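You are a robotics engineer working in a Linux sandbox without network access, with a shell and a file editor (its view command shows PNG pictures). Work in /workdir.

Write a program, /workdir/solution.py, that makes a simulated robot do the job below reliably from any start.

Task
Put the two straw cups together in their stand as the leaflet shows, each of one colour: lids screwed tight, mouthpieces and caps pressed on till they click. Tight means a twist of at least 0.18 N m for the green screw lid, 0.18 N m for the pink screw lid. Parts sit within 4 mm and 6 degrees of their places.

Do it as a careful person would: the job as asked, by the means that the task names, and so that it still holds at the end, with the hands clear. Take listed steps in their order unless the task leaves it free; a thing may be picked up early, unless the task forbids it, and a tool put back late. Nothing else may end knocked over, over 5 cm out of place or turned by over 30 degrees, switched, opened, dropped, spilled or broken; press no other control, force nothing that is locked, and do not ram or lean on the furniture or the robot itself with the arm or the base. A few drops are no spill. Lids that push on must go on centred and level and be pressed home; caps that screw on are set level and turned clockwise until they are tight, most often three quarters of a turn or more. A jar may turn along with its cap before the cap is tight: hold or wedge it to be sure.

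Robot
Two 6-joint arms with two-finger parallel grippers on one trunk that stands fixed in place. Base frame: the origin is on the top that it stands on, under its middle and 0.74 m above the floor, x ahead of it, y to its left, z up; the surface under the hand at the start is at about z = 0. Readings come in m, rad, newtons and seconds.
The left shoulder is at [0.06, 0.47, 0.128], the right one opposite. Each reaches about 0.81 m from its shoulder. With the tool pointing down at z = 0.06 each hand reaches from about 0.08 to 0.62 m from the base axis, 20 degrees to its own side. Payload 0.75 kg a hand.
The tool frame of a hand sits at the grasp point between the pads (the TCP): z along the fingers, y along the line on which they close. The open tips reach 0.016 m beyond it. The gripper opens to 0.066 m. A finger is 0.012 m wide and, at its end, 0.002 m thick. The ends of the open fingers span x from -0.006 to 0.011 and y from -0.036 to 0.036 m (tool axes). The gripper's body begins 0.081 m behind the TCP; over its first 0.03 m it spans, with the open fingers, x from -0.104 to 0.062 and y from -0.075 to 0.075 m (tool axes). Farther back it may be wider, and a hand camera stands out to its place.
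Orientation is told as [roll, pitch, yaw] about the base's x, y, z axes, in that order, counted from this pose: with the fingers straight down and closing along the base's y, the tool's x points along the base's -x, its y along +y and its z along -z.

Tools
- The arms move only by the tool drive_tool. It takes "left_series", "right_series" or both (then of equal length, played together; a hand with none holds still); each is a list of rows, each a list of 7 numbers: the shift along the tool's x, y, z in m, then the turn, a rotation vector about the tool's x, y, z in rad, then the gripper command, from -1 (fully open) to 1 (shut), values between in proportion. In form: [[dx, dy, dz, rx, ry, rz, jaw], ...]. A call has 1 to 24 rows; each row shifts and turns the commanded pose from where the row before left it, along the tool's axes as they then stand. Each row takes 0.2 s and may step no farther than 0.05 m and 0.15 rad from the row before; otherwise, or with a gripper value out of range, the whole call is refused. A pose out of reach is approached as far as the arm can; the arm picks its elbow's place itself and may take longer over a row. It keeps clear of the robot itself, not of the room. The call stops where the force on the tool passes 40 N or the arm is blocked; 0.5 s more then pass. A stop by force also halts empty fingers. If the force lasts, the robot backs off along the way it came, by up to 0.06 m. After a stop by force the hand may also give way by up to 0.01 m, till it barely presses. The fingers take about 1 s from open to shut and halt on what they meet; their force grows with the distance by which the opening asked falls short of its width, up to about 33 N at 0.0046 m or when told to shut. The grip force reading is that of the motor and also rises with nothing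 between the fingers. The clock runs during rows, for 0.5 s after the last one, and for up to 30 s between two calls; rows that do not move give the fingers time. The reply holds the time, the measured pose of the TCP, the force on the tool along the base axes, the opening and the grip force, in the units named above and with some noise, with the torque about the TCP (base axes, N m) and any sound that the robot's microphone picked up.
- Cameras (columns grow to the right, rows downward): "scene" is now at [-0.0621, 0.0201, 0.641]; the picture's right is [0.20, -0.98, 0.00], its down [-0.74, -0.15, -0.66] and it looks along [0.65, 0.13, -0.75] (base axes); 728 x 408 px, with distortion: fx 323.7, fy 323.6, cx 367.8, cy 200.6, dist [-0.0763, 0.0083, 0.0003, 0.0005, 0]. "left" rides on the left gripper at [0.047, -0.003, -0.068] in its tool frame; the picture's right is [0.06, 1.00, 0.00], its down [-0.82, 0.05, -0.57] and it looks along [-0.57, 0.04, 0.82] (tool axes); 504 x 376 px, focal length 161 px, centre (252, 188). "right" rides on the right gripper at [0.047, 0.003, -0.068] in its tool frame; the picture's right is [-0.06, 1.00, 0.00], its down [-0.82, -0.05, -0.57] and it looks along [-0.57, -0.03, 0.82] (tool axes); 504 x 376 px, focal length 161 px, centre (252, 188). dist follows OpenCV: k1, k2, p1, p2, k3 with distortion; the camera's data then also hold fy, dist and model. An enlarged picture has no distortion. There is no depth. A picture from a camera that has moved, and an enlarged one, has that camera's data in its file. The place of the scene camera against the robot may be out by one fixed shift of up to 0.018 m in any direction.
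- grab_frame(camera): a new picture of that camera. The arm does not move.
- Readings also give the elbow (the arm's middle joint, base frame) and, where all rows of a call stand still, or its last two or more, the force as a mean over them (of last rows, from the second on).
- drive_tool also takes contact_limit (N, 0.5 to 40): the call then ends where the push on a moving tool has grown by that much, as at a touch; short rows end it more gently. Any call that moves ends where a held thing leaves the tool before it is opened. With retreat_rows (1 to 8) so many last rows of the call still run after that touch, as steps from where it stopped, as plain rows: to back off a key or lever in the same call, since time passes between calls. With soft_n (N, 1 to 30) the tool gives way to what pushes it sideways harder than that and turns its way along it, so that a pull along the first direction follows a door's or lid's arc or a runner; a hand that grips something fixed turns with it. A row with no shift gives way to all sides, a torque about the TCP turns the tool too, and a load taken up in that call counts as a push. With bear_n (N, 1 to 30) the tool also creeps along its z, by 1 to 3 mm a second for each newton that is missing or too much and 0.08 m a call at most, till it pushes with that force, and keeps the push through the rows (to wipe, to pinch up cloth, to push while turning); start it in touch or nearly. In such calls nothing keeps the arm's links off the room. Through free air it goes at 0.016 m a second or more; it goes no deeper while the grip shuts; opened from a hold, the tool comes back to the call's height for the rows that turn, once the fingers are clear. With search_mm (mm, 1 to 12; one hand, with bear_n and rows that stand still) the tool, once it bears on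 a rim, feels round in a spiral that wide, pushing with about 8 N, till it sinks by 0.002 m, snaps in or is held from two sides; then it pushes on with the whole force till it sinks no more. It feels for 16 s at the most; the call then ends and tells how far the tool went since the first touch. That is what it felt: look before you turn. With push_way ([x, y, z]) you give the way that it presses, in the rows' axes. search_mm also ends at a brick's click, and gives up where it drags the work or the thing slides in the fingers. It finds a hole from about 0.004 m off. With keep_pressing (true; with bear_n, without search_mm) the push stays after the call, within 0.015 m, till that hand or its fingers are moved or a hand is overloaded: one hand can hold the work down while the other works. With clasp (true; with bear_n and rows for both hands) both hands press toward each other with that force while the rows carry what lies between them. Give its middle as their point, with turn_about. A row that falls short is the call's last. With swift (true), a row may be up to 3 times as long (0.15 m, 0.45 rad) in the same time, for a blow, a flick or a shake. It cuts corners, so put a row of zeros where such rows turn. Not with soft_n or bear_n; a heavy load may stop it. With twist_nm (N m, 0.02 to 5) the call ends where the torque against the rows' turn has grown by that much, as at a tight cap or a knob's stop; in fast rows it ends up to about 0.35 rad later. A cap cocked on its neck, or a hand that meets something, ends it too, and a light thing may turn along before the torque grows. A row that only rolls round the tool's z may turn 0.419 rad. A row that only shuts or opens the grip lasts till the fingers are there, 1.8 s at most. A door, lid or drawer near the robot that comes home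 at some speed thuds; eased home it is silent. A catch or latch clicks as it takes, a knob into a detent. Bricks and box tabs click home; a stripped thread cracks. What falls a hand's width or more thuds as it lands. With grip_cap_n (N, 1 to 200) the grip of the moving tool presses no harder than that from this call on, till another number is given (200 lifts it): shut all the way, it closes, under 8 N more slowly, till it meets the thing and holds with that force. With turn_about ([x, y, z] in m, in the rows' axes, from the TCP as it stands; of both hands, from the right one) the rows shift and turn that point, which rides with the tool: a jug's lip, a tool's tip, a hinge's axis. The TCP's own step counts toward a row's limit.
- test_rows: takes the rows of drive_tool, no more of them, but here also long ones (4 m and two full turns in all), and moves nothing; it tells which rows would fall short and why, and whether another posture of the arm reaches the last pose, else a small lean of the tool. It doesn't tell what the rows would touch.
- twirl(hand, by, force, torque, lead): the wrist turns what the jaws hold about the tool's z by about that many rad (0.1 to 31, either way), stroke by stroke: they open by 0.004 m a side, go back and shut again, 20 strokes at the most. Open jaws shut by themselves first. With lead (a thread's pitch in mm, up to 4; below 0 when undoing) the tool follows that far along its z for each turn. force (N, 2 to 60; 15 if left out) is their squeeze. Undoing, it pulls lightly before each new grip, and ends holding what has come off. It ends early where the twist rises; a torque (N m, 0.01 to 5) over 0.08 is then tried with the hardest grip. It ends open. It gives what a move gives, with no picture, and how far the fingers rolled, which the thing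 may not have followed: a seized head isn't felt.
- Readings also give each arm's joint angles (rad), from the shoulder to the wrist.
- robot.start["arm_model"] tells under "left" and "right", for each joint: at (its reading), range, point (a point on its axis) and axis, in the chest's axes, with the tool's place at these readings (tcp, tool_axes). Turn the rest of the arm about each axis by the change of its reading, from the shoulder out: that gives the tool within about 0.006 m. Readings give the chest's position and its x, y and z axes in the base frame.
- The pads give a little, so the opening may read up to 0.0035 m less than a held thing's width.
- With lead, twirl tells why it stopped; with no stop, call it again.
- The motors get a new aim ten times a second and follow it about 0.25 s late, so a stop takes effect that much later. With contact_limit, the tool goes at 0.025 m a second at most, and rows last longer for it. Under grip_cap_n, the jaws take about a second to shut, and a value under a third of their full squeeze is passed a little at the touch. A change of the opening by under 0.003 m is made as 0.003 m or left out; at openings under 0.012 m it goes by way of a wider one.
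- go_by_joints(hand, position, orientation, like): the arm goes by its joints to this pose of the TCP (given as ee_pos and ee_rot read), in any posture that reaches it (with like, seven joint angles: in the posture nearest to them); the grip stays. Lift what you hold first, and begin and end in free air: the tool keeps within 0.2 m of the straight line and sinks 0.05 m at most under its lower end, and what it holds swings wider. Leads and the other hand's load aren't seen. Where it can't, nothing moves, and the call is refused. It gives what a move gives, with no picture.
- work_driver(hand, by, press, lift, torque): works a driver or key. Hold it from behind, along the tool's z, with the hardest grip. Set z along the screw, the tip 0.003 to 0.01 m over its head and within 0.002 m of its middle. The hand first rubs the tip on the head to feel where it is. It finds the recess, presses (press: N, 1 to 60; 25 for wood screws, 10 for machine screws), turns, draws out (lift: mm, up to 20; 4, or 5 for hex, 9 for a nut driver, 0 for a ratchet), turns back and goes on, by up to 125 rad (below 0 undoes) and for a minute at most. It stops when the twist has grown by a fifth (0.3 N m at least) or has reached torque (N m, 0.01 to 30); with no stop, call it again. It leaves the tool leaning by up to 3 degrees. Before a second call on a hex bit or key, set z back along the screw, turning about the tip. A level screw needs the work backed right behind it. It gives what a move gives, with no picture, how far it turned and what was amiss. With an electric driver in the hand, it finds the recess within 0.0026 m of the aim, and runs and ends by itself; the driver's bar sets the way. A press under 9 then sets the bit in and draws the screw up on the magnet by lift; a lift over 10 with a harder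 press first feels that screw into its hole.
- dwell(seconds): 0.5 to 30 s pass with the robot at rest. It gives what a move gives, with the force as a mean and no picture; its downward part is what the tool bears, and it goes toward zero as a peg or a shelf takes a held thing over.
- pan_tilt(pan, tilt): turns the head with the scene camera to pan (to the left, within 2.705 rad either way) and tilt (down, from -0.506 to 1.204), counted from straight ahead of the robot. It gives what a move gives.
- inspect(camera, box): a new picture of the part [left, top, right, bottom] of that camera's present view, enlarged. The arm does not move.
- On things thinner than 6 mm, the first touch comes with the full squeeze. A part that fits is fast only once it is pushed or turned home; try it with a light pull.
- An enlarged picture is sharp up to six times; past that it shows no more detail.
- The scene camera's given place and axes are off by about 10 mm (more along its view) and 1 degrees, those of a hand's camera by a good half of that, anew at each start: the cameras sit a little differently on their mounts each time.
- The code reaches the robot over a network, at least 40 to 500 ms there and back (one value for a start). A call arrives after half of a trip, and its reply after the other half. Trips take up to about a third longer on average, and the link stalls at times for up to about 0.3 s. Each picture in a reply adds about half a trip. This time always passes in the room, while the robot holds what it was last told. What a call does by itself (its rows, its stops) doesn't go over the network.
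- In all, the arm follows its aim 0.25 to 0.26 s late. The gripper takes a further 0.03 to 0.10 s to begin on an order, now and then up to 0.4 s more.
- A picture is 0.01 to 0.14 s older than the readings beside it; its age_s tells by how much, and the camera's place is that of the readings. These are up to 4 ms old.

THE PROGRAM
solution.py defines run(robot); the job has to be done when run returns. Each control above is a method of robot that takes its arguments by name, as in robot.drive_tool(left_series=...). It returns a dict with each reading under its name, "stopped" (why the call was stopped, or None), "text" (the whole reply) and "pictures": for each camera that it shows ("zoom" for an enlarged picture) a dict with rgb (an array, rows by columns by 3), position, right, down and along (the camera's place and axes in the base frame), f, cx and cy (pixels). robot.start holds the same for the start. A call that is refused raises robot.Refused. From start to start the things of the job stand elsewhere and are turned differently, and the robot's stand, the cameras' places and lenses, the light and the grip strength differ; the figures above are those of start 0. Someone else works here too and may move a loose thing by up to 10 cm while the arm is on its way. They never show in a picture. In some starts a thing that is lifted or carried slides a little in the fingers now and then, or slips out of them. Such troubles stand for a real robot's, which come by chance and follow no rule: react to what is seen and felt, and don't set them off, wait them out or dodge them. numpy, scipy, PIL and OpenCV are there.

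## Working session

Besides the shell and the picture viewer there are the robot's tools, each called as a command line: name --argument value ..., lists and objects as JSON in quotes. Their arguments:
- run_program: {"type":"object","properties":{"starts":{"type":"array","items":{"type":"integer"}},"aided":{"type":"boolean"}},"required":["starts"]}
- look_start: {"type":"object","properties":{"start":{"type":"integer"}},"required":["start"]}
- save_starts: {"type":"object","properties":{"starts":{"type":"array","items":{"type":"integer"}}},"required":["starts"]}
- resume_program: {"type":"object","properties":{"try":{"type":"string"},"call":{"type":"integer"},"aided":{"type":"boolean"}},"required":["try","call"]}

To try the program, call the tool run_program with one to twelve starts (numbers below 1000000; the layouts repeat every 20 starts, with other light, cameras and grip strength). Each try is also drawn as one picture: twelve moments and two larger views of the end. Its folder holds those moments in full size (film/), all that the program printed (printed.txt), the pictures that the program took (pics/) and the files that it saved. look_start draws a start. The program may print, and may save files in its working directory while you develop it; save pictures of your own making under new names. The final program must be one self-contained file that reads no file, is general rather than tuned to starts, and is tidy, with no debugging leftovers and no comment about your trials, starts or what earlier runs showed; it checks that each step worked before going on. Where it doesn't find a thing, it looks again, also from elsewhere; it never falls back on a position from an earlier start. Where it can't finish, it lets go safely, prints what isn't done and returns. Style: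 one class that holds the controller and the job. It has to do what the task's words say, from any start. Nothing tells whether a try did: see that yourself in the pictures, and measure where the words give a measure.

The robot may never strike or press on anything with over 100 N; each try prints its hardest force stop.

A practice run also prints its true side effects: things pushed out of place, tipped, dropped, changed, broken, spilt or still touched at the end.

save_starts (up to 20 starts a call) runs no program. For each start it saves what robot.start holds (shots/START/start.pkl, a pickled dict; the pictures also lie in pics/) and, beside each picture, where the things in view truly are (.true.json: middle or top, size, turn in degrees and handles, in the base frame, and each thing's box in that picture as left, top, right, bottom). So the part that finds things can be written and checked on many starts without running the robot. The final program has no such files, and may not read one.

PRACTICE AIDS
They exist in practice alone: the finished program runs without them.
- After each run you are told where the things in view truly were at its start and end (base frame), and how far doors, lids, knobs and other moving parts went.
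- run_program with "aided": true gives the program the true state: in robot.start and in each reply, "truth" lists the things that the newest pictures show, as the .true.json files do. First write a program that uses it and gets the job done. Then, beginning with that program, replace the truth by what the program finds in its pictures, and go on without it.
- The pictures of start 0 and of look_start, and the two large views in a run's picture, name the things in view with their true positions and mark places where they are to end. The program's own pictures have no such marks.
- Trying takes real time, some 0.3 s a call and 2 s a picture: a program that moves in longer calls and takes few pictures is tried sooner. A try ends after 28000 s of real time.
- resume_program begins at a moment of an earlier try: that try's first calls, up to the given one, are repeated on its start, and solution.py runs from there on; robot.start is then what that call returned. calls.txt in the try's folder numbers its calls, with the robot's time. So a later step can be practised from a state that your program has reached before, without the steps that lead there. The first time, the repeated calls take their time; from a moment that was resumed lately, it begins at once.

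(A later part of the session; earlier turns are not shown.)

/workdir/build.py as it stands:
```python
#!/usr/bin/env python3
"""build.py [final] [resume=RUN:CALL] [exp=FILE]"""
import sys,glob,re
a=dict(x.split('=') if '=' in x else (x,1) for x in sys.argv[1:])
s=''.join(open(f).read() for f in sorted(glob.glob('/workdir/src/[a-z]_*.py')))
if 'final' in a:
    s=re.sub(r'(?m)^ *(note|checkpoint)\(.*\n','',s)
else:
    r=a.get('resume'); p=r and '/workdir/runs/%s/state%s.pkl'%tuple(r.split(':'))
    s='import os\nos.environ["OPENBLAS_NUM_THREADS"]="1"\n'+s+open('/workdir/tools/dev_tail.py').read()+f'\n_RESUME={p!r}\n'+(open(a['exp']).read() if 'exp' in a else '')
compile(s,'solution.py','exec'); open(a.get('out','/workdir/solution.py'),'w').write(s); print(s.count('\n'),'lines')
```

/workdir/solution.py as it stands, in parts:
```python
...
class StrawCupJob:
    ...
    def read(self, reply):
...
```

```bash
cd /workdir && cat src/g_job.py | head -700
```

```text
# ---------------------------------------------------------------------------- the job

TRIES = 12


class StrawCupJob:
    """The controller of both arms and the cameras, and the steps of the leaflet.

    A step that goes wrong raises RuntimeError; the part is then looked for and tried again.
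    """

    def __init__(self, robot):
        self.robot = robot
        self.arms = [Record(side=side, sign=sign, shoulder=np.array([0.0598, 0.47 * sign, 0.128]), jaw=-1.0,
                            told_mount=pose(), load=None) for side, sign in SIDES.items()]
        self.parts = [Record(**vars(thing(f"{colour} {kind}", SHAPES[kind], None, colour)),
                             kind=kind, seated=False, done=False, upset=False,
                             tries=0, misses=[], ghosts=[], setback="not begun")
                      for kind in KINDS for colour in COLOURS]
        self.table = thing("table", TABLE, pose())
        self.head = self.board = self.stand = self.leaflet = None
        self.fixtures, self.room, self.frame = [], [], []
        self.random, self.clicked = np.random.default_rng(0), False
        for arm in self.arms:
            use_model(arm, 0 * MODEL_SPREAD)
        self.read(robot.start)
        for arm in self.arms:
            arm.order = links(arm.reading)[2]
            arm.mount = arm.told_mount = inverse(arm.pose) @ camera_pose(robot.start["pictures"][arm.side])

    # ------------------------------------------------------------------------ what is where

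    def located(self):
        return [part for part in self.parts if part.pose is not None]

    def other(self, arm):
        return without(self.arms, arm)[0]

    def obstacles(self, arm, *left_out):
        """What the arm keeps clear of; the fingertips may come closer to the table and the board."""
        floors = [placed(item, nudged(item.pose, -2 * MM * EZ)) for item in [self.table] + self.fixtures[:1]]
        return without(floors + self.room + self.frame + self.fixtures[1:] + self.located()
                       + arm_things(self.other(arm)), arm.load, *left_out)

    def named(self, colour, kind):
        return next(item for item in self.fixtures + self.parts if item.colour == colour and item.name.endswith(kind))

    def mate_of(self, part):
        return self.named(part.colour, JOINTS[part.kind].mate)

    def seat_of(self, part):
        """The part's pose when assembled, turned as little as possible from its present one."""
        fitting, T = JOINTS[part.kind], part.pose
        R = swing(T[:3, 2], EZ) @ T[:3, :3]
        if part.kind == RING:
            R = self.board.pose[:3, :3] @ about(EZ, np.copysign(np.pi / 2, T[:3, 0] @ self.board.pose[:3, 1]))
        return pose(R, apply(self.mate_of(part).pose, EZ * fitting.mouth) + EZ * (fitting.height - fitting.mouth))

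    def off_seat(self, part):
        """How far the part is beside and above its seat, and by what angle it is turned from it."""
        fitting = JOINTS[part.kind]
        meeting = pose(p=EZ * max(fitting.mouth - fitting.height - fitting.entry, 0))
        error = difference(part.pose @ meeting, self.seat_of(part) @ meeting)
        return Record(beside=norm(error[:2]), above=error[2], angle=norm(error[3:] * (1, 1, 0.4)),
                      meeting=meeting[:3, 3])

    def is_on_seat(self, part):
        """Whether the part sits on its mate; a push fit does so as soon as it has been entered."""
        off, fitting = self.off_seat(part), JOINTS[part.kind]
        angle, above = (15 * DEG, fitting.entry - 2.5 * MM) if part.kind in PUSH_FITS else (4 * DEG, 2.5 * MM)
        return off.beside < 3 * MM and off.angle < angle and off.above < above

    def suppose_seated(self, part):
        """Has a lost part looked for on its mate first."""
        part.pose = pose()
        part.pose, part.seated = self.seat_of(part), True

    def restack(self, cup):
        """Supposes the parts that are fast on a cup to be at their places, and returns them."""
        riders = [part for part in self.parts if part.carrier is cup]
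        for part in riders:
            self.suppose_seated(part)
            part.pose = nudged(part.pose, -EZ * JOINTS[part.kind].travel)
        return riders

    def lift_for(self, part):
        """How far the part has to be lifted to come free of whatever it may stand in."""
        return max(0.05, JOINTS[part.kind].rise * (tilt_of(part.pose) < 30 * DEG))

    # ------------------------------------------------------------------------ moving

    def read(self, reply):
        self.reply = reply
        self.clicked |= any(sound in str(reply.get("heard")) for sound in ("snap", "click"))
        for arm in self.arms:
            roll, pitch, yaw = reply[f"{arm.side}_ee_rot"]
            arm.reading = joints_for(pose(about(EZ, yaw) @ about(EY, pitch) @ about(EX, roll) @ DOWN,
                                          reply[f"{arm.side}_ee_pos"] - arm.shoulder))
            arm.q = arm.reading + arm.offsets
            arm.pose = arm.base @ links(arm.q)[2]
            gap, force = reply[f"{arm.side}_finger_gap"], reply[f"{arm.side}_contact_force"]
            arm.push, arm.shove, arm.squeeze = force[2], np.hypot(*force[:2]), reply[f"{arm.side}_grasp_force"]
            arm.twist = -links(arm.reading)[2][:3, 2] @ reply[f"{arm.side}_torque"]
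            if arm.load:
                arm.load.pose = arm.pose @ arm.hold
                arm.load.squash = np.clip(arm.load.squash + (arm.gap - gap) / arm.errand.grip.width, 0,
                                          14 * JOINTS[arm.load.kind].give)
            arm.gap = gap

    def play(self, arm, tools, **options):
        """Orders the tool through poses given from the shoulder, as the readings count them."""
        tools = np.array([*tools, tools[-1]])
        for chunk in np.array_split(tools, -(-len(tools) // 24)):
            rows = [[*map(float, np.r_[step[:3, 3], rotvec(step), arm.jaw])]
                    for step in inverse(np.array([arm.order, *chunk[:-1]])) @ chunk]
            pushed, shoved = arm.push, arm.shove
            try:
                self.read(self.robot.drive_tool(**{f"{arm.side}_series": rows}, **options))
            except self.robot.Refused as refusal:
                raise RuntimeError(f"the {arm.side} arm refused: {refusal}") from refusal
            arm.order = chunk[-1]
            gave_way = arm.push < min(pushed - 15, 12) and self.strain(arm) > 0.025
            stopped = self.reply["stopped"] or gave_way and f"the {arm.side} arm has given way"
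            if stopped:
                arm.order = links(arm.reading)[2]
            if arm.load and (arm.gap < 0.45 * arm.errand.grip.width or stopped and arm.squeeze < 2):
                self.lose(arm)
            if stopped and (arm.load or "left the tool" not in stopped):
                raise RuntimeError(stopped)
            if arm.shove > max(shoved + 2, 23):
                raise RuntimeError(f"the {arm.side} hand has met something")

    def lose(self, arm):
        part, arm.load = arm.load, None
        part.squash, part.carrier = 0, None
        if self.off_seat(part).beside < 0.04:
            self.suppose_seated(part)
        else:
            part.pose = None
        raise RuntimeError(f"the {part.name} has slipped out")

    def drive(self, arm, path, speed=1.0):
        """Drives along joint waypoints, taking up each joint's dead band where it turns round."""
        path = np.vstack([arm.q, path])
        tools = links(path)[2]
        strides = np.array([difference(a, b) for a, b in zip(tools[1:], tools)])
        marks = np.cumsum(np.r_[0, 1e-9 + np.max([norm(strides[:, :3]) / 0.036, norm(strides[:, 3:]) / 0.118,
                                                  np.abs(np.diff(path, axis=0)).max(1) / 0.2], 0)])
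        count = int(marks[-1] / speed + 2.5)
        pace = np.minimum(np.minimum(np.arange(count), np.arange(count)[::-1]) * 0.5 + 0.4, 1)
        aims = np.array([np.interp(np.cumsum(np.r_[0, pace]) / pace.sum() * marks[-1], marks, q) for q in path.T]).T
        orders, lead = [], np.clip(joints_for(arm.order) - arm.reading, -DEAD_BAND, DEAD_BAND)
        for before, aim in zip(np.vstack([aims[0], aims]), aims):
            lead = np.clip(lead + 5 * (aim - before), -DEAD_BAND, DEAD_BAND)
            orders.append(aim + lead - arm.offsets)
        self.play(arm, links(np.array(orders))[2])
        drift = difference(links(aims[-1] - arm.offsets)[2], links(arm.reading)[2])
        arm.order = nudged(arm.order, *(-0.3 * drift).reshape(2, 3))

    def slide(self, arm, target, speed=0.5):
        """Goes straight to a tool pose."""
        change = difference(target, arm.pose)
        shares = np.linspace(0, 1, 2 + int(norm(change[:3]) / 0.006 + norm(change[3:]) / 0.05))[1:]
        path = joints_for(inverse(arm.base) @ [nudged(arm.pose, *(change * s).reshape(2, 3)) for s in shares])
        if joint_room(path).min() < min(-0.09, joint_room(arm.q) - 0.01):
            raise RuntimeError(f"the {arm.side} arm can't reach that far")
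        self.drive(arm, path, speed)
        note("  slid", difference(target, arm.pose) / np.repeat([MM, DEG], 3))

    def creep(self, arm, step):
        """A small shift without any turn, which the arm follows best."""
        self.play(arm, [nudged(arm.order, step)])

    def strain(self, arm):
        """How far the ordered pose lies below the tool: the soft joints press in proportion."""
        return links(arm.reading)[2][2, 3] - arm.order[2, 3]

    def settle(self, arm, target):
        """Creeps till the readings put the pads at their target, but not on into what they touch."""
        for _ in range(7):
            error = apply(target, PAD) - apply(arm.pose, PAD)
            note("  settle", error / MM, arm.push)
            if arm.push > 9:
                error[2] = max(error[2], 0.5 * MM)
            if norm(error * (1, 1, 0.6)) < 0.9 * MM or self.strain(arm) > 11 * MM:
                break
            self.creep(arm, np.clip(error * (0.9, 0.9, 0.7), -3 * MM, 3 * MM))

    def set_gap(self, arm, gap, **options):
        arm.jaw = jaw_for(gap)
        self.play(arm, [arm.order] * 2, **options)

    def let_go(self, arm, gap):
        if arm.load:
            arm.load.squash, arm.load.carrier, arm.load = 0, None, None
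        self.set_gap(arm, gap)

    def back_off(self, arm):
        """Draws the fingers back and a little up, leaning the hand as far as the arm's reach demands."""
        axis = unit(np.cross(arm.pose[:3, 3] - arm.shoulder, EZ))
        targets = [nudged(arm.pose, EZ * 0.015 * np.sin(tilt_of(arm.pose)), axis * lean * DEG) @ pose(p=-EZ * BACK_OFF)
                   for lean in (0, 5, 10, 15, -8)]
        rooms = joint_room(joints_for(inverse(arm.base) @ targets))
        self.slide(arm, targets[np.argmax(np.minimum(rooms, min(joint_room(arm.q), 0) - 0.03))], 0.4)

    def go_to(self, arm, target):
        self.travel(arm, joints_for(inverse(arm.stand) @ target))

    def travel(self, arm, goal):
        """Goes to the joint angles through free air."""
        arm.base = arm.stand
        self.read(self.reply)
        path = free_path(arm, goal, self.obstacles(arm), self.random)
        if path is None:
            raise RuntimeError(f"no free way for the {arm.side} arm")
        self.drive(arm, path)

    def park(self, arm):
        goal = joints_for(pose(DOWN, (0.22, 0, 0.16)))
        if np.abs(goal - arm.q).max() > 0.1:
            self.travel(arm, goal)

    # ------------------------------------------------------------------------ looking

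    def enlarged(self, camera, corners):
        return self.robot.inspect(camera=camera, box=[int(round(c)) for c in corners])["pictures"]["zoom"]

    def overview(self):
        """One sharp picture of the whole work top."""
        told = self.robot.start["pictures"]["scene"]
        size, centre = np.array(told["rgb"].shape[1::-1]), np.array([told["cx"], told["cy"]])
        low, high = np.clip(centre + told["f"] * np.array([(-0.9, -0.36), (0.9, 0.62)]), 0, size)
        span = np.max((high - low) / size) * 0.56 * size
        picture = mosaic([self.enlarged("scene", (x, y, x + span[0], y + span[1]))
                          for x in (low[0], high[0] - span[0]) for y in (low[1], high[1] - span[1])])
        self.head = self.head or Record(pose=camera_pose(picture))
        return view_of(picture, self.head)

    def hand_view(self, arm):
        return view_of(self.robot.grab_frame(camera=arm.side)["pictures"][arm.side], arm, arm.mount)

    def close_view(self, arm, point, radius):
        """An enlarged picture round a point, by the arm's camera or, without an arm, the head's."""
        name, body, mount = (arm.side, arm, arm.mount) if arm else ("scene", self.head, pose())
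        told, local = self.robot.start["pictures"][name], apply(inverse(body.pose @ mount), point)
        depth, size = max(local[2], 0.03), np.array(told["rgb"].shape[1::-1])
        flat = local[:2] / depth
        flat *= np.polyval([*told.get("dist", (0, 0))[1::-1], 1], flat @ flat)
        half = np.clip(told["f"] * radius * norm(local) / depth ** 2, 34, size / 2)
        centre = np.clip((told["cx"], told["cy"]) + told["f"] * flat, half, size - half)
        return view_of(self.enlarged(name, np.r_[centre - half, centre + half]), body, mount)

    def measure(self, arm, views, part, prior, doubt, also_free=()):
        """Fits the hand and the part to the pictures; False if they don't show the part about there.

        prior is the information on the part's pose at a doubt of 1.
        """
        def fit_all(reaches):
            fit([(view, marks, self.robot_in(view) + [self.leaflet]) for view in views],
                [(arm, stiffness(1.2, 0.2)), (part, prior / doubt ** 2), *also_free], reaches)

        marks = self.fixtures + self.located()
        fit_all((22, 14, 8, 5, 4) if doubt > 1.5 else (9, 5, 4))
        if not borne_out(part, 0.78, 0.55):
            note("  WIDER", part.name, part.match.outline, part.match.outer, part.match.detail, part.match.inner)
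            trials = [part]
            for step in 7 * self.random.normal(size=(24, 7)) @ np.linalg.cholesky(inverse(prior)).T:
                trials.append(Record(**{**vars(part), "pose": nudged(part.pose, step[:3], step[3:6])}))
                fit([(view, trials[-1:], near_in(view, part, self.scenery(view, part))) for view in views],
                    [(trials[-1], prior / 25)], (30, 22, 14, 8, 5, 4))
            best = max((trial for trial in trials if trial.match.total >= part.match.total / 3),
                       key=lambda trial: trial.match.worth)
            part.pose, part.squash = best.pose, best.squash
            fit_all((9, 5, 4))
        arm.base = arm.pose @ inverse(links(arm.q)[2])
        if arm.load:
            arm.hold = inverse(arm.pose) @ arm.load.pose
        note("  measure", difference(arm.pose, arm.stand @ links(arm.q)[2]) / np.repeat([MM, DEG], 3), part.name, part.match.outline, part.match.outer, part.match.detail, part.match.inner, *[note("m", v, marks, self.robot_in(v)) or "" for v in views])
< truncated lines 279-447 >
....obstacles(arm, part),
                                        rise, **options) for arm in arms))
        return np.array(costs)[:, index], np.array(tools)[:, index]

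    def ways_to_seat(self, part, holds, arms, slack=0.0):
        return self.ways(part, self.seat_of(part), holds, arms, JOINTS[part.kind].rise, eye=self.head.pose[:3, 3],
                         slack=slack)

    def stopovers(self, part):
        """Poses in which the part can be left on a free spot, to be taken anew."""
        x, y = np.mgrid[0.1:0.33:0.015, -0.3:0.31:0.02].reshape(2, -1)
        inside = np.min((0.135, 0.36) - np.abs(apply(inverse(self.board.pose), np.c_[x, y, 0 * x])[:, :2]), 1)
        spots, radius = np.c_[x, y, 9 * MM * (inside > 0)], part.shape.radius
        space = clearance(spots + EZ * 0.01, 0, without(self.frame + self.fixtures[1:] + self.located(), part), 0.1)
        worth = np.where((np.abs(inside) > 0.7 * radius) & (space > radius), space - 0.1 * np.abs(y), -np.inf)
        for _ in range(3):
            if np.isfinite(worth.max()):
                spot = spots[worth.argmax()]
                worth[norm(spots - spot) < 0.12] = -np.inf
                yield from (nudged(T, spot) for T in resting_poses(part, STOPOVER_TILTS[part.kind])[::4])

    def plan(self, part, aside=False, margin=MARGIN):
        """The arm, the grip and the tool pose for taking the part, and a stopover if it needs one."""
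        grips = grips_for(part.kind)
        own, holds = np.array([grip.cost for grip in grips]), [grip.held for grip in grips]
        taking, tools = self.ways(part, part.pose, grips, self.arms, self.lift_for(part), margin=margin)
        taking += [1.5 * part.misses.count(grip.width) for grip in grips]
        taking += own + self.random.uniform(0, 0.3 * max(part.tries - 2, 0), taking.shape)
        seating, _ = self.ways_to_seat(part, holds, self.arms, 0.1)
        best, stopover = taking + (np.inf if aside else seating), None
        for T in self.stopovers(part):
            if best.min() <= taking.min() + (5 if stopover is None else 7):
                break
            there, _ = self.ways(part, T, holds, self.arms)
            total = taking + there + min((own + there + seating).min(), 30 + 10 * tilt_of(T)) + 3
            if total.min() < best.min():
                best, stopover = total, T
        if np.isinf(best.min()):
            return None
        a, g = np.unravel_index(best.argmin(), best.shape)
        note("plan", part.name, self.arms[a].side, best.min(), own[g], taking[a, g], seating[a, g], "tilt", 180 - tilt_of(tools[a, g]) / DEG, 180 - tilt_of(holds[g].tool) / DEG, "" if stopover is None else ("STOPOVER", stopover[:3, 3], tilt_of(stopover) / DEG), grips[g].width / MM, grips[g].gap / MM, grips[g].skew)
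        return Record(part=part, arm=self.arms[a], grip=grips[g], tool=tools[a, g], stopover=stopover, failures=0)

    def choose_errand(self, part):
        """A way to take the part or, where another one is in the way, that one."""
        nearby = [item for item in without(self.loose_parts(), part) if item.pose is not None
                  and norm(middle_of(item) - middle_of(part)) < item.shape.radius + part.shape.radius + 0.02]
        for margin in (MARGIN, 0, -MARGIN):
            for item in [part] + sorted(nearby, key=lambda item: norm(middle_of(item) - middle_of(part))):
                if errand := self.plan(item, item is not part, margin):
                    return errand
        part.pose = None
        raise RuntimeError(f"no hand can get at the {part.name}")

    def fetch(self, part):
        """Picks up the part, or what is in its way; returns the arm that holds it."""
        for _ in range(3):
            errand = self.choose_errand(part)
            if self.aim(errand):
                return self.pick(errand)
            self.park(errand.arm)
        raise RuntimeError(f"the {part.name} keeps moving")

    def look_at_loose(self, arm, part):
        """Measures a loose part from the head and the hand; where it fits badly, it is sought anew."""
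        spot = middle_of(part)
        views = [self.close_view(None, spot, part.shape.radius + 0.03), self.hand_view(arm)]
        self.measure(arm, views, part, lying(part, 1.5), 1.5)
        for rival in [] if borne_out(part, 0.95, 0.7) else self.find(views[1], [part]):
            fit([(view, [rival], self.scenery(view, part)) for view in views], [(rival, lying(rival, 1.5))])
            note("  rival", middle_of(rival) / MM, tilt_of(rival.pose) / DEG, rival.match.worth, part.match.worth)
            if rival.match.worth > part.match.worth + 5:
                part.pose, part.match = rival.pose, rival.match
        if not borne_out(part, 0.55 if part.upset else 0.72, 0.2):
            part.pose = None
            part.ghosts.append(spot)
            raise RuntimeError(f"the {part.name} is gone")

    def aim(self, errand):
        """Brings the open hand before the part and corrects the errand's tool pose; False if the part has moved."""
        part, arm, before = errand.part, errand.arm, errand.part.pose
        arm.jaw = jaw_for(errand.grip.gap)
        self.go_to(arm, errand.tool @ pose(p=-EZ * BACK_OFF))
        self.look_at_loose(arm, part)
        tool = spun_like(part, before) @ inverse(before) @ errand.tool
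        moved = difference(tool, errand.tool)
        planned, room = room_around(arm, joints_for(inverse(arm.base) @ [errand.tool, tool]), errand.grip.gap,
                                    self.obstacles(arm, part))
        note("  pick moved", moved / np.repeat([MM, DEG], 3), planned / MM, room / MM)
        errand.tool = tool
        return norm(moved[:3]) < 9 * MM and norm(moved[3:]) < 12 * DEG and room > min(planned - 1.5 * MM, MARGIN)

    def pick(self, errand):
        part, arm, grip = errand.part, errand.arm, errand.grip
        for back, speed in ((0.02, 0.5), (0.005, 0.25)):
            target = errand.tool @ pose(p=-EZ * back)
            self.slide(arm, target, speed)
            if (inverse(arm.pose) @ target)[2, 3] > 9 * MM:
                part.misses.append(grip.width)
                raise RuntimeError(f"something is in the way to the {part.name}")
        self.settle(arm, nudged(errand.tool, EZ * MM))
        self.set_gap(arm, 0, grip_cap_n=JOINTS[part.kind].squeeze)
        note("  gripped", arm.gap / MM, grip.width / MM, arm.squeeze)
        part.misses.append(grip.width)
        if not 0.5 * grip.width < arm.gap < grip.width + (9 if part.upset else 3) * MM:
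            raise RuntimeError(f"the fingers missed the {part.name}")
        arm.load, arm.hold, arm.errand, part.carrier = part, inverse(grip.held.tool), errand, arm
        part.squash = np.clip(1 - (arm.gap + 1.3 * MM) / grip.width, 0, 14 * JOINTS[part.kind].give)
        self.slide(arm, nudged(arm.pose, EZ * self.lift_for(part)), 0.4)
        part.misses.pop()
        return arm

    def look_at_load(self, arm):
        part = arm.load
        view = self.close_view(arm, middle_of(part), part.shape.radius + 0.025)
        if not self.measure(arm, [view], part, pinched(part), 3):
            raise RuntimeError(f"the {part.name} isn't in the fingers as it should be")
        note("  in hand", difference(arm.hold @ arm.errand.grip.held.tool @ pose(p=PAD), pose(p=PAD)) / np.repeat([MM, DEG], 3), part.squash * 100.)

    # ------------------------------------------------------------------------ putting it on

    def deliver(self, arm):
        """Takes the held part to its seat if this grip allows that, else to a stopover."""
        self.look_at_load(arm)
        part, errand = arm.load, arm.errand
        holds = [Record(tool=inverse(arm.hold), gap=errand.grip.held.gap, skew=0)]
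        cost, tools = self.ways_to_seat(part, holds, [arm])
        if np.isfinite(cost[0, 0]) and errand.stopover is None:
            self.go_to(arm, nudged(tools[0, 0], EZ * JOINTS[part.kind].rise))
            return self.insert(arm)
        for T in chain([] if errand.stopover is None else [errand.stopover], self.stopovers(part)):
            cost, tools = self.ways(part, nudged(T, EZ * 2 * MM), holds, [arm])
            if np.isfinite(cost[0, 0]):
                return self.put_down(arm, nudged(tools[0, 0], -EZ * 2 * MM))
        return self.put_down(arm, errand.tool)

    def put_down(self, arm, tool):
        note("put down", arm.load.name, tool[:3, 3] / MM)
        self.go_to(arm, nudged(tool, EZ * 0.05))
        self.slide(arm, nudged(tool, EZ * 5 * MM), 0.3)
        self.settle(arm, tool)
        self.let_go(arm, arm.errand.grip.held.gap)
        self.back_off(arm)

    def hold_above_seat(self, arm, height):
        return nudged(self.seat_of(arm.load), EZ * height) @ inverse(arm.hold)

    def lower(self, arm, height, step):
        """Lowers the held part along its mate's axis to a height above its seat, or till it is held up."""
        part, heights = arm.load, [np.inf, np.inf]
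        meeting = self.off_seat(part).meeting
        for _ in range(40):
            error = apply(self.seat_of(part), meeting) + EZ * height - apply(part.pose, meeting)
            heights.append(-error[2])
            is_pressed = self.strain(arm) > 10 * MM and (arm.push > 7 or part.kind not in PUSH_FITS)
            stalled = is_pressed and heights[-3] - heights[-1] < 0.6 * step
            note("  lower", error / MM, self.strain(arm) / MM, self.reply[f"{arm.side}_contact_force"])
            if heights[-1] < 0.6 * MM or stalled or arm.push > 12 or self.strain(arm) > 17 * MM:
                break
            self.creep(arm, np.r_[0.8 * error[:2], -step * (norm(error[:2]) < 1.5 * MM)])

    def insert(self, arm):
        """Centres the held part just above its mate, lowers it on and lets go."""
        part, fitting = arm.load, JOINTS[arm.load.kind]
        inside = max(fitting.entry - 5 * MM, 0)
        off = self.look_at_seat(arm, part, 3)
        for _ in range(4):
            if off.angle > 10 * DEG:
                raise RuntimeError(f"the {part.name} has turned in the fingers")
            self.slide(arm, self.hold_above_seat(arm, fitting.entry + 12 * MM), 0.3)
            for height, step in ((fitting.entry + 3 * MM, 1.8 * MM), (inside, 1.2 * MM), (0, 2 * MM)):
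                off = self.look_at_seat(arm, part, 1.5)
                if off.above > inside + 2.2 * MM and (step == 2 * MM or off.angle > 3 * DEG or off.beside > 4 * MM):
                    break
                self.lower(arm, height, step)
            else:
                self.relax(arm)
                self.let_go(arm, arm.errand.grip.held.gap)
                self.back_off(arm)
                return self.look_at_seat(arm, part, 2)
        raise RuntimeError(f"the {part.name} doesn't go on")

    # ------------------------------------------------------------------------ making it fast

    def over(self, arm, part, lean, roll):
        """The tool pose that sets the fingertips on the part, leaning away from the shoulder."""
        height = BEARINGS[part.kind][0] * MM if part.kind in BEARINGS else part.shape.points[:, 2].max() + 0.01
        spot = np.r_[self.seat_of(part)[:2, 3], part.pose[2, 3] + height]
        x, y, _ = spot - arm.shoulder
        R = about(EZ, np.arctan2(y, x)) @ about(EY, -lean) @ DOWN @ about(EZ, roll)
        return pose(R, spot) @ pose(p=(-PAD[0] * (part.kind != LID), 0, -TIP))

    def come_over(self, part, roll):
        """Brings the nearer hand over the part, as upright as its reach allows; returns it and its lean."""
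        arm = min(self.arms, key=lambda arm: norm(arm.shoulder - part.pose[:3, 3]))
        for lean in np.arange(0, 1 if part.kind == LID else 30, 4) * DEG:
            above = nudged(self.over(arm, part, lean, roll), EZ * 0.012)
            if joint_room(joints_for(inverse(arm.stand) @ above)) > 0.2:
                break
        self.park(self.other(arm))
        arm.jaw = jaw_for((BEARINGS[part.kind][1] + 8) * MM if part.kind in BEARINGS else WIDEST)
        self.go_to(arm, self.over(arm, part, lean + 10 * DEG, roll) @ pose(p=-EZ * BACK_OFF))
        self.look_at_seat(arm, part, 2)
        return arm, lean

    def bear_on(self, arm, part, lean, roll):
        """Sets the fingertips gently on the part."""
        self.slide(arm, nudged(self.over(arm, part, lean, roll), EZ * 0.012), 0.3)
        self.look_at_seat(arm, part, 1.5)
        target = self.over(arm, part, lean, roll)
        self.settle(arm, nudged(target, EZ * 4 * MM))
        self.set_gap(arm, BEARINGS[part.kind][1] * MM, grip_cap_n=28)
        self.settle(arm, target)

    def press(self, arm, force, place):
        """Raises the downward push to so many newtons, or till something clicks, keeping the hand over its place."""
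        for _ in range(24):
            if arm.push > force - 1 or self.clicked:
                break
            order = links(joints_for(arm.order) + np.clip(0.7 * (force - arm.push), 1, 4) * lead_for_push(arm.q))[2]
            self.play(arm, [nudged(order, (apply(place, PAD) - apply(arm.pose, PAD)) * (0.5, 0.5, 0))])
            note("  press", (apply(place, PAD) - apply(arm.pose, PAD)) / MM, self.reply[f"{arm.side}_contact_force"], arm.gap / MM)

    def relax(self, arm):
        """Takes all strain off the joints, step by step so that the hand can't jump up."""
        slack, ceiling = difference(links(arm.reading)[2], arm.order), arm.pose[2, 3] + 5 * MM
        steps = 1 + int(norm(slack[:3]) / 0.012)
        for _ in range(steps):
            self.play(arm, [nudged(arm.order, *(slack * share / steps).reshape(2, 3)) for share in (0.5, 1)])
            if arm.pose[2, 3] > ceiling and arm.push < 5:
                arm.order = links(arm.reading)[2]
                break

    def roll(self, arm, angle, pitch=0.0):
        """Turns the hand clockwise, following a thread of that pitch."""
        angles = np.linspace(0, angle, 2 + int(abs(angle) / 0.3))[1:]
        self.play(arm, [nudged(arm.order @ pose(about(EZ, a)), -EZ * pitch * a / 2 / np.pi) for a in angles])
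        note("  roll", arm.q[5], arm.twist, arm.push)

    def find_handles(self, colour):
        """Finds how the ring is turned on its cup; returns the ring, or None if it isn't there."""
        ring = self.named(colour, RING)
        view = self.close_view(None, middle_of(ring), 0.08)
        trials = [placed(ring, nudged(ring.pose, turn=EZ * angle * DEG)) for angle in range(0, 180, 10)]
        for trial in trials:
            fit([(view, [trial], self.scenery(view, ring))], [(trial, stiffness(0.3, (0.2, 0.2, 6)))], (14, 6, 4))
        best = max(trials, key=lambda trial: (trial.match.outline - 0.6) * trial.match.outer)
        note("  handles", difference(best.pose, self.seat_of(best))[5] / DEG, [round((t.match.outline - 0.6) * t.match.outer) for t in trials])
        if best.match.outline < 0.5:
            return None
        ring.pose = best.pose
        return ring

    def look_at_handles(self, colour):
```

```bash
cd /workdir && sed -n 276,450p src/g_job.py
```

```text
        if arm.load:
            arm.hold = inverse(arm.pose) @ arm.load.pose
        note("  measure", difference(arm.pose, arm.stand @ links(arm.q)[2]) / np.repeat([MM, DEG], 3), part.name, part.match.outline, part.match.outer, part.match.detail, part.match.inner, *[note("m", v, marks, self.robot_in(v)) or "" for v in views])
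        return borne_out(part, 0.42 if part.upset else 0.6, 0.4)

    def look_at_seat(self, arm, part, doubt):
        """Measures a part at its seat, and all that is under it, from the head and the hand."""
        point = (apply(self.mate_of(part).pose, EZ * JOINTS[part.kind].mouth) + middle_of(part)) / 2
        views = [self.close_view(None, point, 0.075), self.close_view(arm, point, 0.07)]
        below = [(item, stiffness((0.4, 0.4, 0.05), (0.2, 0.2, 2)) if item.kind == CUP else stiffness(0.15, 0.1))
                 for item in self.parts if item.done and item.colour == part.colour]
        below.append((self.stand, stiffness((0.2, 0.2, 0.001), (0.001, 0.001, 0.1))))
        is_held = part is arm.load
        seen = self.measure(arm, views, part, pinched(part) if is_held else stiffness(1, 1.5), doubt, below)
        if not seen or part.match.count < 15 or self.off_seat(part).above < -JOINTS[part.kind].travel - 3 * MM:
            part.pose, part.seated = part.pose if is_held else None, False
            raise RuntimeError(f"the {part.name} isn't where it should be")
        note("  off", part.name, (apply(part.pose, self.off_seat(part).meeting) - apply(self.seat_of(part), self.off_seat(part).meeting)) / MM, self.off_seat(part).angle / DEG, part.squash * 100., "mate", (self.mate_of(part).pose[:3, 3] - self.board.pose[:3, 3]) / MM, tilt_of(self.mate_of(part).pose) / DEG)
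        part.seated = not is_held and self.is_on_seat(part)
        if not is_held and not part.seated:
            raise RuntimeError(f"the {part.name} doesn't sit right")
        return self.off_seat(part)

    def find_workplace(self):
        for pan, tilt in ((0.05, 1.0), (0.3, 0.9), (-0.25, 0.9)):
            self.read(self.robot.pan_tilt(pan=pan, tilt=tilt))
            self.robot.dwell(seconds=1)
            self.head = None
            view = self.overview()
            T, colours = find_stand(view)
            if T is None:
                continue
            self.board = Record(pose=T)
            self.fixtures = fixtures_on(self.board, colours)
            fit([(view, self.fixtures, [])],
                [(self.head, stiffness(12, 1.2)), (self.board, stiffness((30, 30, 0.01), (0.001, 0.001, 4)))],
                (24, 16, 10, 6, 4, 3), 9)
            if self.fixtures[0].match.share > 0.5:
                self.stand = self.fixtures[1]
                for colour in COLOURS:
                    self.named(colour, "socket").carrier = self.stand
                self.leaflet = thing("leaflet", LEAFLET, find_leaflet(view, self.board))
                feet = [pose(p=arm.shoulder * (1, 1, 0)) for arm in self.arms]
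                self.frame = [thing("mast", MAST, pose())] + [thing("foot", ARM_FOOT, T) for T in feet]
                self.room = [self.leaflet, thing("walls", WALLS, self.board.pose)]
                self.room += [thing("guard", FOOT_GUARD, T) for T in feet]
                return view
        raise RuntimeError("the stand is nowhere to be seen")

    def robot_in(self, view):
        return self.frame + [item for arm in self.arms
                             for item in (finger_things(arm) if view.body is arm else arm_things(arm))]

    def scenery(self, view, *left_out):
        return without(self.fixtures + self.located() + self.robot_in(view), *left_out)

    def still_there(self, view, part):
        """Whether the picture agrees with the part's place as far as it shows it; forgets a wrong place."""
        if part.pose is None:
            return False
        guess = placed(part, part.pose)
        known = near_in(view, guess, self.scenery(view, part))
        fit([(view, [guess], known)], [(guess, lying(guess, 0.2))], (6, 3), 5)
        judge(view, guess, evidence(view, part.colour, known))
        if guess.sure:
            part.pose = guess.pose
        elif guess.missed > max(0.15, 0.5 * guess.seen):
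            part.pose = None
            return False
        return guess.sure or guess.seen + guess.missed < 0.3 or guess.missed < 0.06 and borne_out(guess, 0.95, 0.6)

    def find(self, view, parts):
        """Placed copies of those parts of one colour that the picture shows, but for known illusions."""
        supports = [self.table, thing("bed", BED, self.board.pose)] + [part for part in self.parts if part.done]
        supports += without(self.fixtures, *(self.mate_of(part) for part in parts if part.upset))
        found = locate(view, parts, self.scenery(view, *parts), supports, self.leaflet) if parts else []
        return [g for g in found if g.sure or all(norm(middle_of(g) - spot) > 0.02 for spot in g.ghosts)]

    def take_stock(self, view, parts):
        """Finds loose parts in a picture, the plainest first."""
        for colour in COLOURS:
            sought = {part.name: part for part in parts if part.colour == colour and not self.still_there(view, part)}
            while found := self.find(view, list(sought.values())):
                for guess in [g for g in found if g.sure] or [max(found, key=lambda g: g.worth / g.area)]:
                    sought.pop(guess.name).pose = guess.pose
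                    note("found", guess.name, middle_of(guess) / MM, tilt_of(guess.pose) / DEG, guess.sure, guess.seen, guess.missed, guess.match.outline)
        note("stock", view, self.fixtures + self.located(), self.robot_in(view))

    def sighting(self, arm, reach):
        """Joint readings, the hand camera's true pose and its weights."""
        view, marks = self.hand_view(arm), self.fixtures + self.located()
        shift = best_shift(view, marks, finger_things(arm), reach)
        spot, eye = project(view, self.board.pose[:3, 3])[0].clip(80, 300), pose(p=eye_of(view)[:3, 3])
        arm.pose = eye @ pose(swing(rays(view, spot + shift), rays(view, spot))) @ inverse(eye) @ arm.pose
        doubt = fit([(view, marks, self.robot_in(view))], [(arm, stiffness(20, 4))], (16, 12, 8, 5, 3), 8)
        if sum(m.match.count for m in marks) <= 0.5 * sum(m.match.total for m in marks):
            raise RuntimeError("the picture is unclear")
        doubt += inverse(stiffness(0.5, 0.12))
        return arm.reading, eye_of(view), inverse(np.linalg.cholesky(doubt[:6, :6]))

    def learn_arm(self, arm):
        """Looks at the work from several postures to learn where the hand and its camera truly are."""
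        sightings = []
        for q in viewing_postures(arm, self.board.pose[:3, 3], self.obstacles(arm), self.random):
            with suppress(RuntimeError):
                self.travel(arm, q)
                sightings.append(self.sighting(arm, 36 if len(sightings) < 3 else 15))
                calibrate(arm, sightings)
            self.read(self.reply)
        note("model", arm.model[:18] / np.r_[[MM] * 3, [DEG] * 3, [MM] * 3, [DEG] * 9], calibrate(arm, sightings))
        self.park(arm)
        if len(sightings) < 4:
            raise RuntimeError(f"the {arm.side} hand's camera doesn't show the work")

    def loose_parts(self):
        return [part for part in self.parts if not part.seated and not part.carrier]

    def survey(self):
        """Looks at the whole top: whether the stand and the cups have moved, and where the loose parts are."""
        for arm in self.arms:
            self.park(arm)
        view = self.overview()
        stacked = [self.stand] + [self.named(colour, "socket") for colour in COLOURS] + [
            part for part in self.parts if part.seated]
        body = Record(pose=self.stand.pose)
        copies = [Record(**{**vars(item), "carrier": body}) for item in stacked]
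        fit([(view, copies, self.scenery(view, *stacked))], [(body, stiffness((5, 5, 1e-3), (1e-3, 1e-3, 2)))],
            (22, 14, 8, 4, 3))
        note("  stand", difference(body.pose, self.stand.pose) / np.repeat([MM, DEG], 3))
        if norm(difference(body.pose, self.stand.pose) * (1, 1, 0, 0, 0, 0.07)) > 1.5 * MM:
            for item, copy in zip(stacked, copies):
                item.pose = copy.pose
        for colour in COLOURS:
            self.check_standing(view, self.named(colour, CUP))
        self.take_stock(view, self.loose_parts())

    def check_standing(self, view, cup):
        """Has a cup that no longer stands in its socket set up anew, in one piece with what is on it."""
        stack = [part for part in self.parts if part.colour == cup.colour and part.done and part.kind != RING]
        place = covered(view, stack) > 0.5
        if -evidence(view, cup.colour, self.robot_in(view))[place].clip(None, 0).sum() <= 0.08 * place.sum():
            return
        stack = [cup] + self.restack(cup)
        cup.shape = shape(*(Record(profile=part.shape.core.profile, frame=inverse(cup.pose) @ part.pose)
                            for part in stack))
        cup.upset = True
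        for part in stack:
            part.pose, part.seated, part.done, part.setback = None, False, False, "the cup was upset"
        raise RuntimeError(f"the {cup.name} has been upset")

    def search(self, part):
        """Looks for a part with the hands' cameras, outward and then back toward the shoulders."""
        for radius, roll, lean in ((0.22, 0, 0), (0.58, 2.7, 0.3)):
            for arm in self.arms:
                for waist in np.array([-110, -75, -50, -25, 10, 55]) * DEG * arm.sign:
                    q = joints_for(pose(about(EZ, waist)) @ pose(about(EY, -lean) @ DOWN @ about(EZ, roll * arm.sign),
                                                                 (radius, 0, 0.11)))
                    if part.pose is None and room_around(arm, q[None], arm.gap, self.obstacles(arm))[0] > 0.025:
                        self.travel(arm, q)
                        self.take_stock(self.hand_view(arm), [item for item in self.parts if item.pose is None])
                self.park(arm)
        if part.pose is None:
            part.ghosts = []
            self.suppose_seated(part)
            raise RuntimeError(f"the {part.name} is nowhere to be seen")

    # ------------------------------------------------------------------------ fetching a part

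    def ways(self, part, T, grips, arms, rise=0.05, **options):
        """Costs and tool poses, by arm and grip, for handling the part at pose T."""
        _, distinct, index = np.unique([id(grip) for grip in grips], return_index=True, return_inverse=True)
        costs, tools = zip(*(approaches(arm, part.kind, T, [grips[k] for k in distinct], self.obstacles(arm, part),
                                        rise, **options) for arm in arms))
        return np.array(costs)[:, index], np.array(tools)[:, index]
```

```bash
cd /workdir && sed -n 698,892p src/g_job.py
```

```text
        return ring

    def look_at_handles(self, colour):
        """The clockwise turn of the cup that would set its handles straight."""
        ring = self.find_handles(colour)
        if ring is None:
            raise RuntimeError(f"the {colour} handles aren't where they should be")
        return difference(ring.pose, self.seat_of(ring))[5]

    def tighten(self, arm):
        """Turns on in small steps, pressing so that the cup doesn't turn along; True once the lid is tight."""
        place, force, twists = arm.pose, 22, [0, 0, 0, arm.twist]
        for _ in range(80):
            if max(np.mean(twists[-count:]) - TWIST_NOISE / count for count in (1, 2, 4)) >= TIGHT:
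                return True
            if arm.q[5] > JOINT_HIGH[5] - 0.1:
                break
            force = force if twists[-1] < 0.12 else np.clip(force + 0.7, 25, 31)
            with suppress(RuntimeError):  # a stop by force only eases the push
                self.press(arm, force, place)
                self.roll(arm, 0.08 if twists[-1] < 0.12 else 0.04)
                twists.append(arm.twist)
        return False

    def straighten(self, arm, colour):
        """Turns the cup, which the hand holds from above, till its handles lie along the stand."""
        for _ in range(4):
            askew = self.look_at_handles(colour)
            if abs(askew) < 1.2 * DEG:
                break
            self.roll(arm, askew - np.pi * np.sign(askew) * (abs(arm.q[5] + askew) > JOINT_HIGH[5]))

    def screw_on(self, lid):
        """Runs the lid down its thread in strokes, tightens it, and turns the cup till the handles are straight."""
        first, last = JOINT_LOW[5] + 0.1, JOINT_HIGH[5] - 0.05
        arm, lean = self.come_over(lid, first)
        loose = THREAD * np.clip(1.25 + self.off_seat(lid).above / JOINTS[LID].travel, 0, 1)
        for _ in range(4):
            self.bear_on(arm, lid, lean, first)
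            self.set_gap(arm, 0)
            self.press(arm, 11, arm.pose)
            stroke = min(loose, last - first)
            self.roll(arm, stroke, PITCH)
            loose, lid.pose = loose - stroke, nudged(lid.pose, -EZ * PITCH * stroke / 2 / np.pi)
            lid.carrier = self.mate_of(lid)
            is_tight = self.tighten(arm)
            self.relax(arm)
            if is_tight:
                break
            self.set_gap(arm, BEARINGS[LID][1] * MM)
            self.slide(arm, nudged(arm.pose, EZ * 0.012), 0.3)
            self.roll(arm, first - arm.q[5])
            self.look_at_handles(lid.colour)
        else:
            raise RuntimeError(f"the {lid.name} doesn't get tight")
        self.straighten(arm, lid.colour)
        self.set_gap(arm, BEARINGS[LID][1] * MM)
        self.back_off(arm)
        if self.look_at_seat(arm, lid, 2).above > 1.5 * MM - JOINTS[LID].travel:
            raise RuntimeError(f"the {lid.name} hasn't gone down its thread")

    def press_home(self, part):
        arm, lean = self.come_over(part, 0)
        self.bear_on(arm, part, lean, 0)
        self.press(arm, 33, self.over(arm, part, lean, 0))
        self.relax(arm)
        self.set_gap(arm, 0.024)
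        self.back_off(arm)
        travel = JOINTS[part.kind].travel
        if not self.clicked and self.look_at_seat(arm, part, 3).above > -0.7 * travel:
            raise RuntimeError(f"the {part.name} hasn't clicked")
        part.pose = nudged(self.seat_of(part), -EZ * travel)

    def finish(self, cap):
        """Turns the finished cup back by its cap if the pressing has left its handles askew."""
        if abs(self.look_at_handles(cap.colour)) > 2.5 * DEG:
            arm, lean = self.come_over(cap, 0)
            self.set_gap(arm, 0.06)
            target = self.over(arm, cap, lean, 0) @ pose(p=EZ * 0.028)
            self.slide(arm, target, 0.3)
            self.settle(arm, target)
            self.set_gap(arm, 0, grip_cap_n=JOINTS[CAP].squeeze)
            self.straighten(arm, cap.colour)
            self.set_gap(arm, 0.06)
            self.back_off(arm)
            self.look_at_seat(arm, cap, 2)

    # ------------------------------------------------------------------------ the steps

    def prepare(self):
        for arm in self.arms:
            self.park(arm)
        self.take_stock(self.find_workplace(), self.parts)
        for arm in self.arms:
            self.learn_arm(arm)

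    def take_up_riders(self, cup):
        """Accounts for the parts on a cup that was set up anew; the uppermost has its step done again."""
        cup.shape, cup.upset, riders = SHAPES[CUP], False, self.restack(cup)
        for part in riders:
            part.done = part.kind == RING or part is not riders[-1]
            part.carrier = cup if part.done else None
        if riders and self.find_handles(cup.colour) is None:
            for part in riders:
                part.pose, part.carrier, part.seated, part.done = None, None, False, False

    def advance(self, part):
        """One go at a part: finds it, puts it on and makes it fast."""
        holder = next((arm for arm in self.arms if arm.load), None)
        if holder:
            self.deliver(holder)
        elif part.seated:
            self.come_over(part, 0)
        else:
            self.survey()
            if part.pose is None:
                self.search(part)
            self.deliver(self.fetch(part))
        if part.seated:
            checkpoint(self)
            if part.kind == CUP:
                self.take_up_riders(part)
            elif part.kind == LID:
                self.screw_on(part)
            elif part.kind in PUSH_FITS and not self.clicked:
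                self.press_home(part)
            if part.kind == CAP:
                self.finish(part)
            part.done, self.clicked = True, False
            part.carrier = None if part.kind == CUP else self.named(part.colour, CUP)
        if not self.next_part():
            self.last_look()

    def last_look(self):
        """Takes a finished cup up again if it has since been upset or turned."""
        self.survey()
        for cap in (self.named(colour, CAP) for colour in COLOURS):
            if cap.done and abs(self.look_at_handles(cap.colour)) > 4 * DEG:
                cap.done, cap.setback = False, "the handles are askew"

    def recover(self, arm):
        """Brings a hand back into free air after a setback; a part that is on its mate stays there."""
        part, is_caught = arm.load, arm.shove > 20
        if is_caught:
            self.relax(arm)
        if part and not self.is_on_seat(part):
            arm.errand.failures += 1
            off, rise = self.off_seat(part), JOINTS[part.kind].rise
            if off.beside < 0.03 and off.above < rise - 0.01:
                self.slide(arm, nudged(arm.pose, EZ * (rise - off.above)), 0.3)
            if arm.errand.failures > 2:
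                self.put_down(arm, nudged(arm.errand.tool, EZ * 2 * MM))
        elif part or is_caught or room_around(arm, arm.q[None], arm.gap, self.obstacles(arm))[0] < 0.015:
            self.relax(arm)
            self.let_go(arm, arm.gap + 0.016)
            if part:
                part.seated = True
            self.back_off(arm)

    def next_part(self):
        """The first part in the leaflet's order that isn't done, unless its cup has been given up."""
        given_up = {part.colour for part in self.parts if not part.done and part.tries >= TRIES}
        return next((part for part in self.parts if not part.done and part.colour not in given_up), None)

    def assemble(self):
        while part := self.next_part():
            checkpoint(self)
            part.tries += 1
            try:
                self.advance(part)
            except Exception as setback:
                note("TROUBLE", setback)
                part.setback = setback
                for arm in self.arms:
                    with suppress(RuntimeError):
                        self.recover(arm)

    def run(self):
        try:
            self.prepare()
            self.assemble()
        except Exception as setback:
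            print(f"Can't go on: {setback}.")
        for arm in self.arms:
            with suppress(RuntimeError):
                if arm.load:
                    self.put_down(arm, arm.errand.tool)
                self.park(arm)
        for part in self.parts:
            if not part.done:
                print(f"Not done: the {part.name} ({part.setback}).")


def run(robot):
    StrawCupJob(robot).run()
```

```bash
cd /workdir && ./build.py && python3 -c "import ast;ast.parse(open('solution.py').read())" && tail -30 solution.py && df -h . | tail -1 && du -sh runs
```

```text
2119 lines
    def __getattr__(self, name):
        def call(**args):
            reply = getattr(self._robot, name)(**args)
            _D.calls += 1; _D.time = reply.get("time", _D.time)
            self._keep(name, args, reply)
            if reply.get("heard"): note("HEARD", reply["heard"])
            return reply
        return call


def run(robot):
    _D.log, _D.text = open("log.pkl", "wb"), open("notes.txt", "w")
    _D.measures, StrawCupJob.measure = open("measures.pkl", "wb"), _dump_measure
    try:
        if robot.start["time"] > 1 and _RESUME:
            start = _pickle.load(open(_os.path.dirname(_RESUME) + "/log.pkl", "rb"))[2]
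            for p in start["pictures"].values(): p["rgb"] = cv2.imdecode(p["rgb"], 1)
            job = StrawCupJob(_Logged(robot, start))
            vars(job).update(_pickle.load(open(_RESUME, "rb")))
            _D.calls = int(_os.path.basename(_RESUME)[5:-4])
            _refresh(job)
            StrawCupJob.prepare = lambda self: None
        else:
            job = StrawCupJob(_Logged(robot, robot.start))
        (_experiment if "_experiment" in globals() else StrawCupJob.run)(job)
    except Exception:
        note("CRASH", _traceback.format_exc()); print(_traceback.format_exc()[-100:])
    note("cpu", _time.process_time(), "sim", _D.time)

_RESUME=None
/dev/vda        252G   17G   65G  21% /
15G	runs
```

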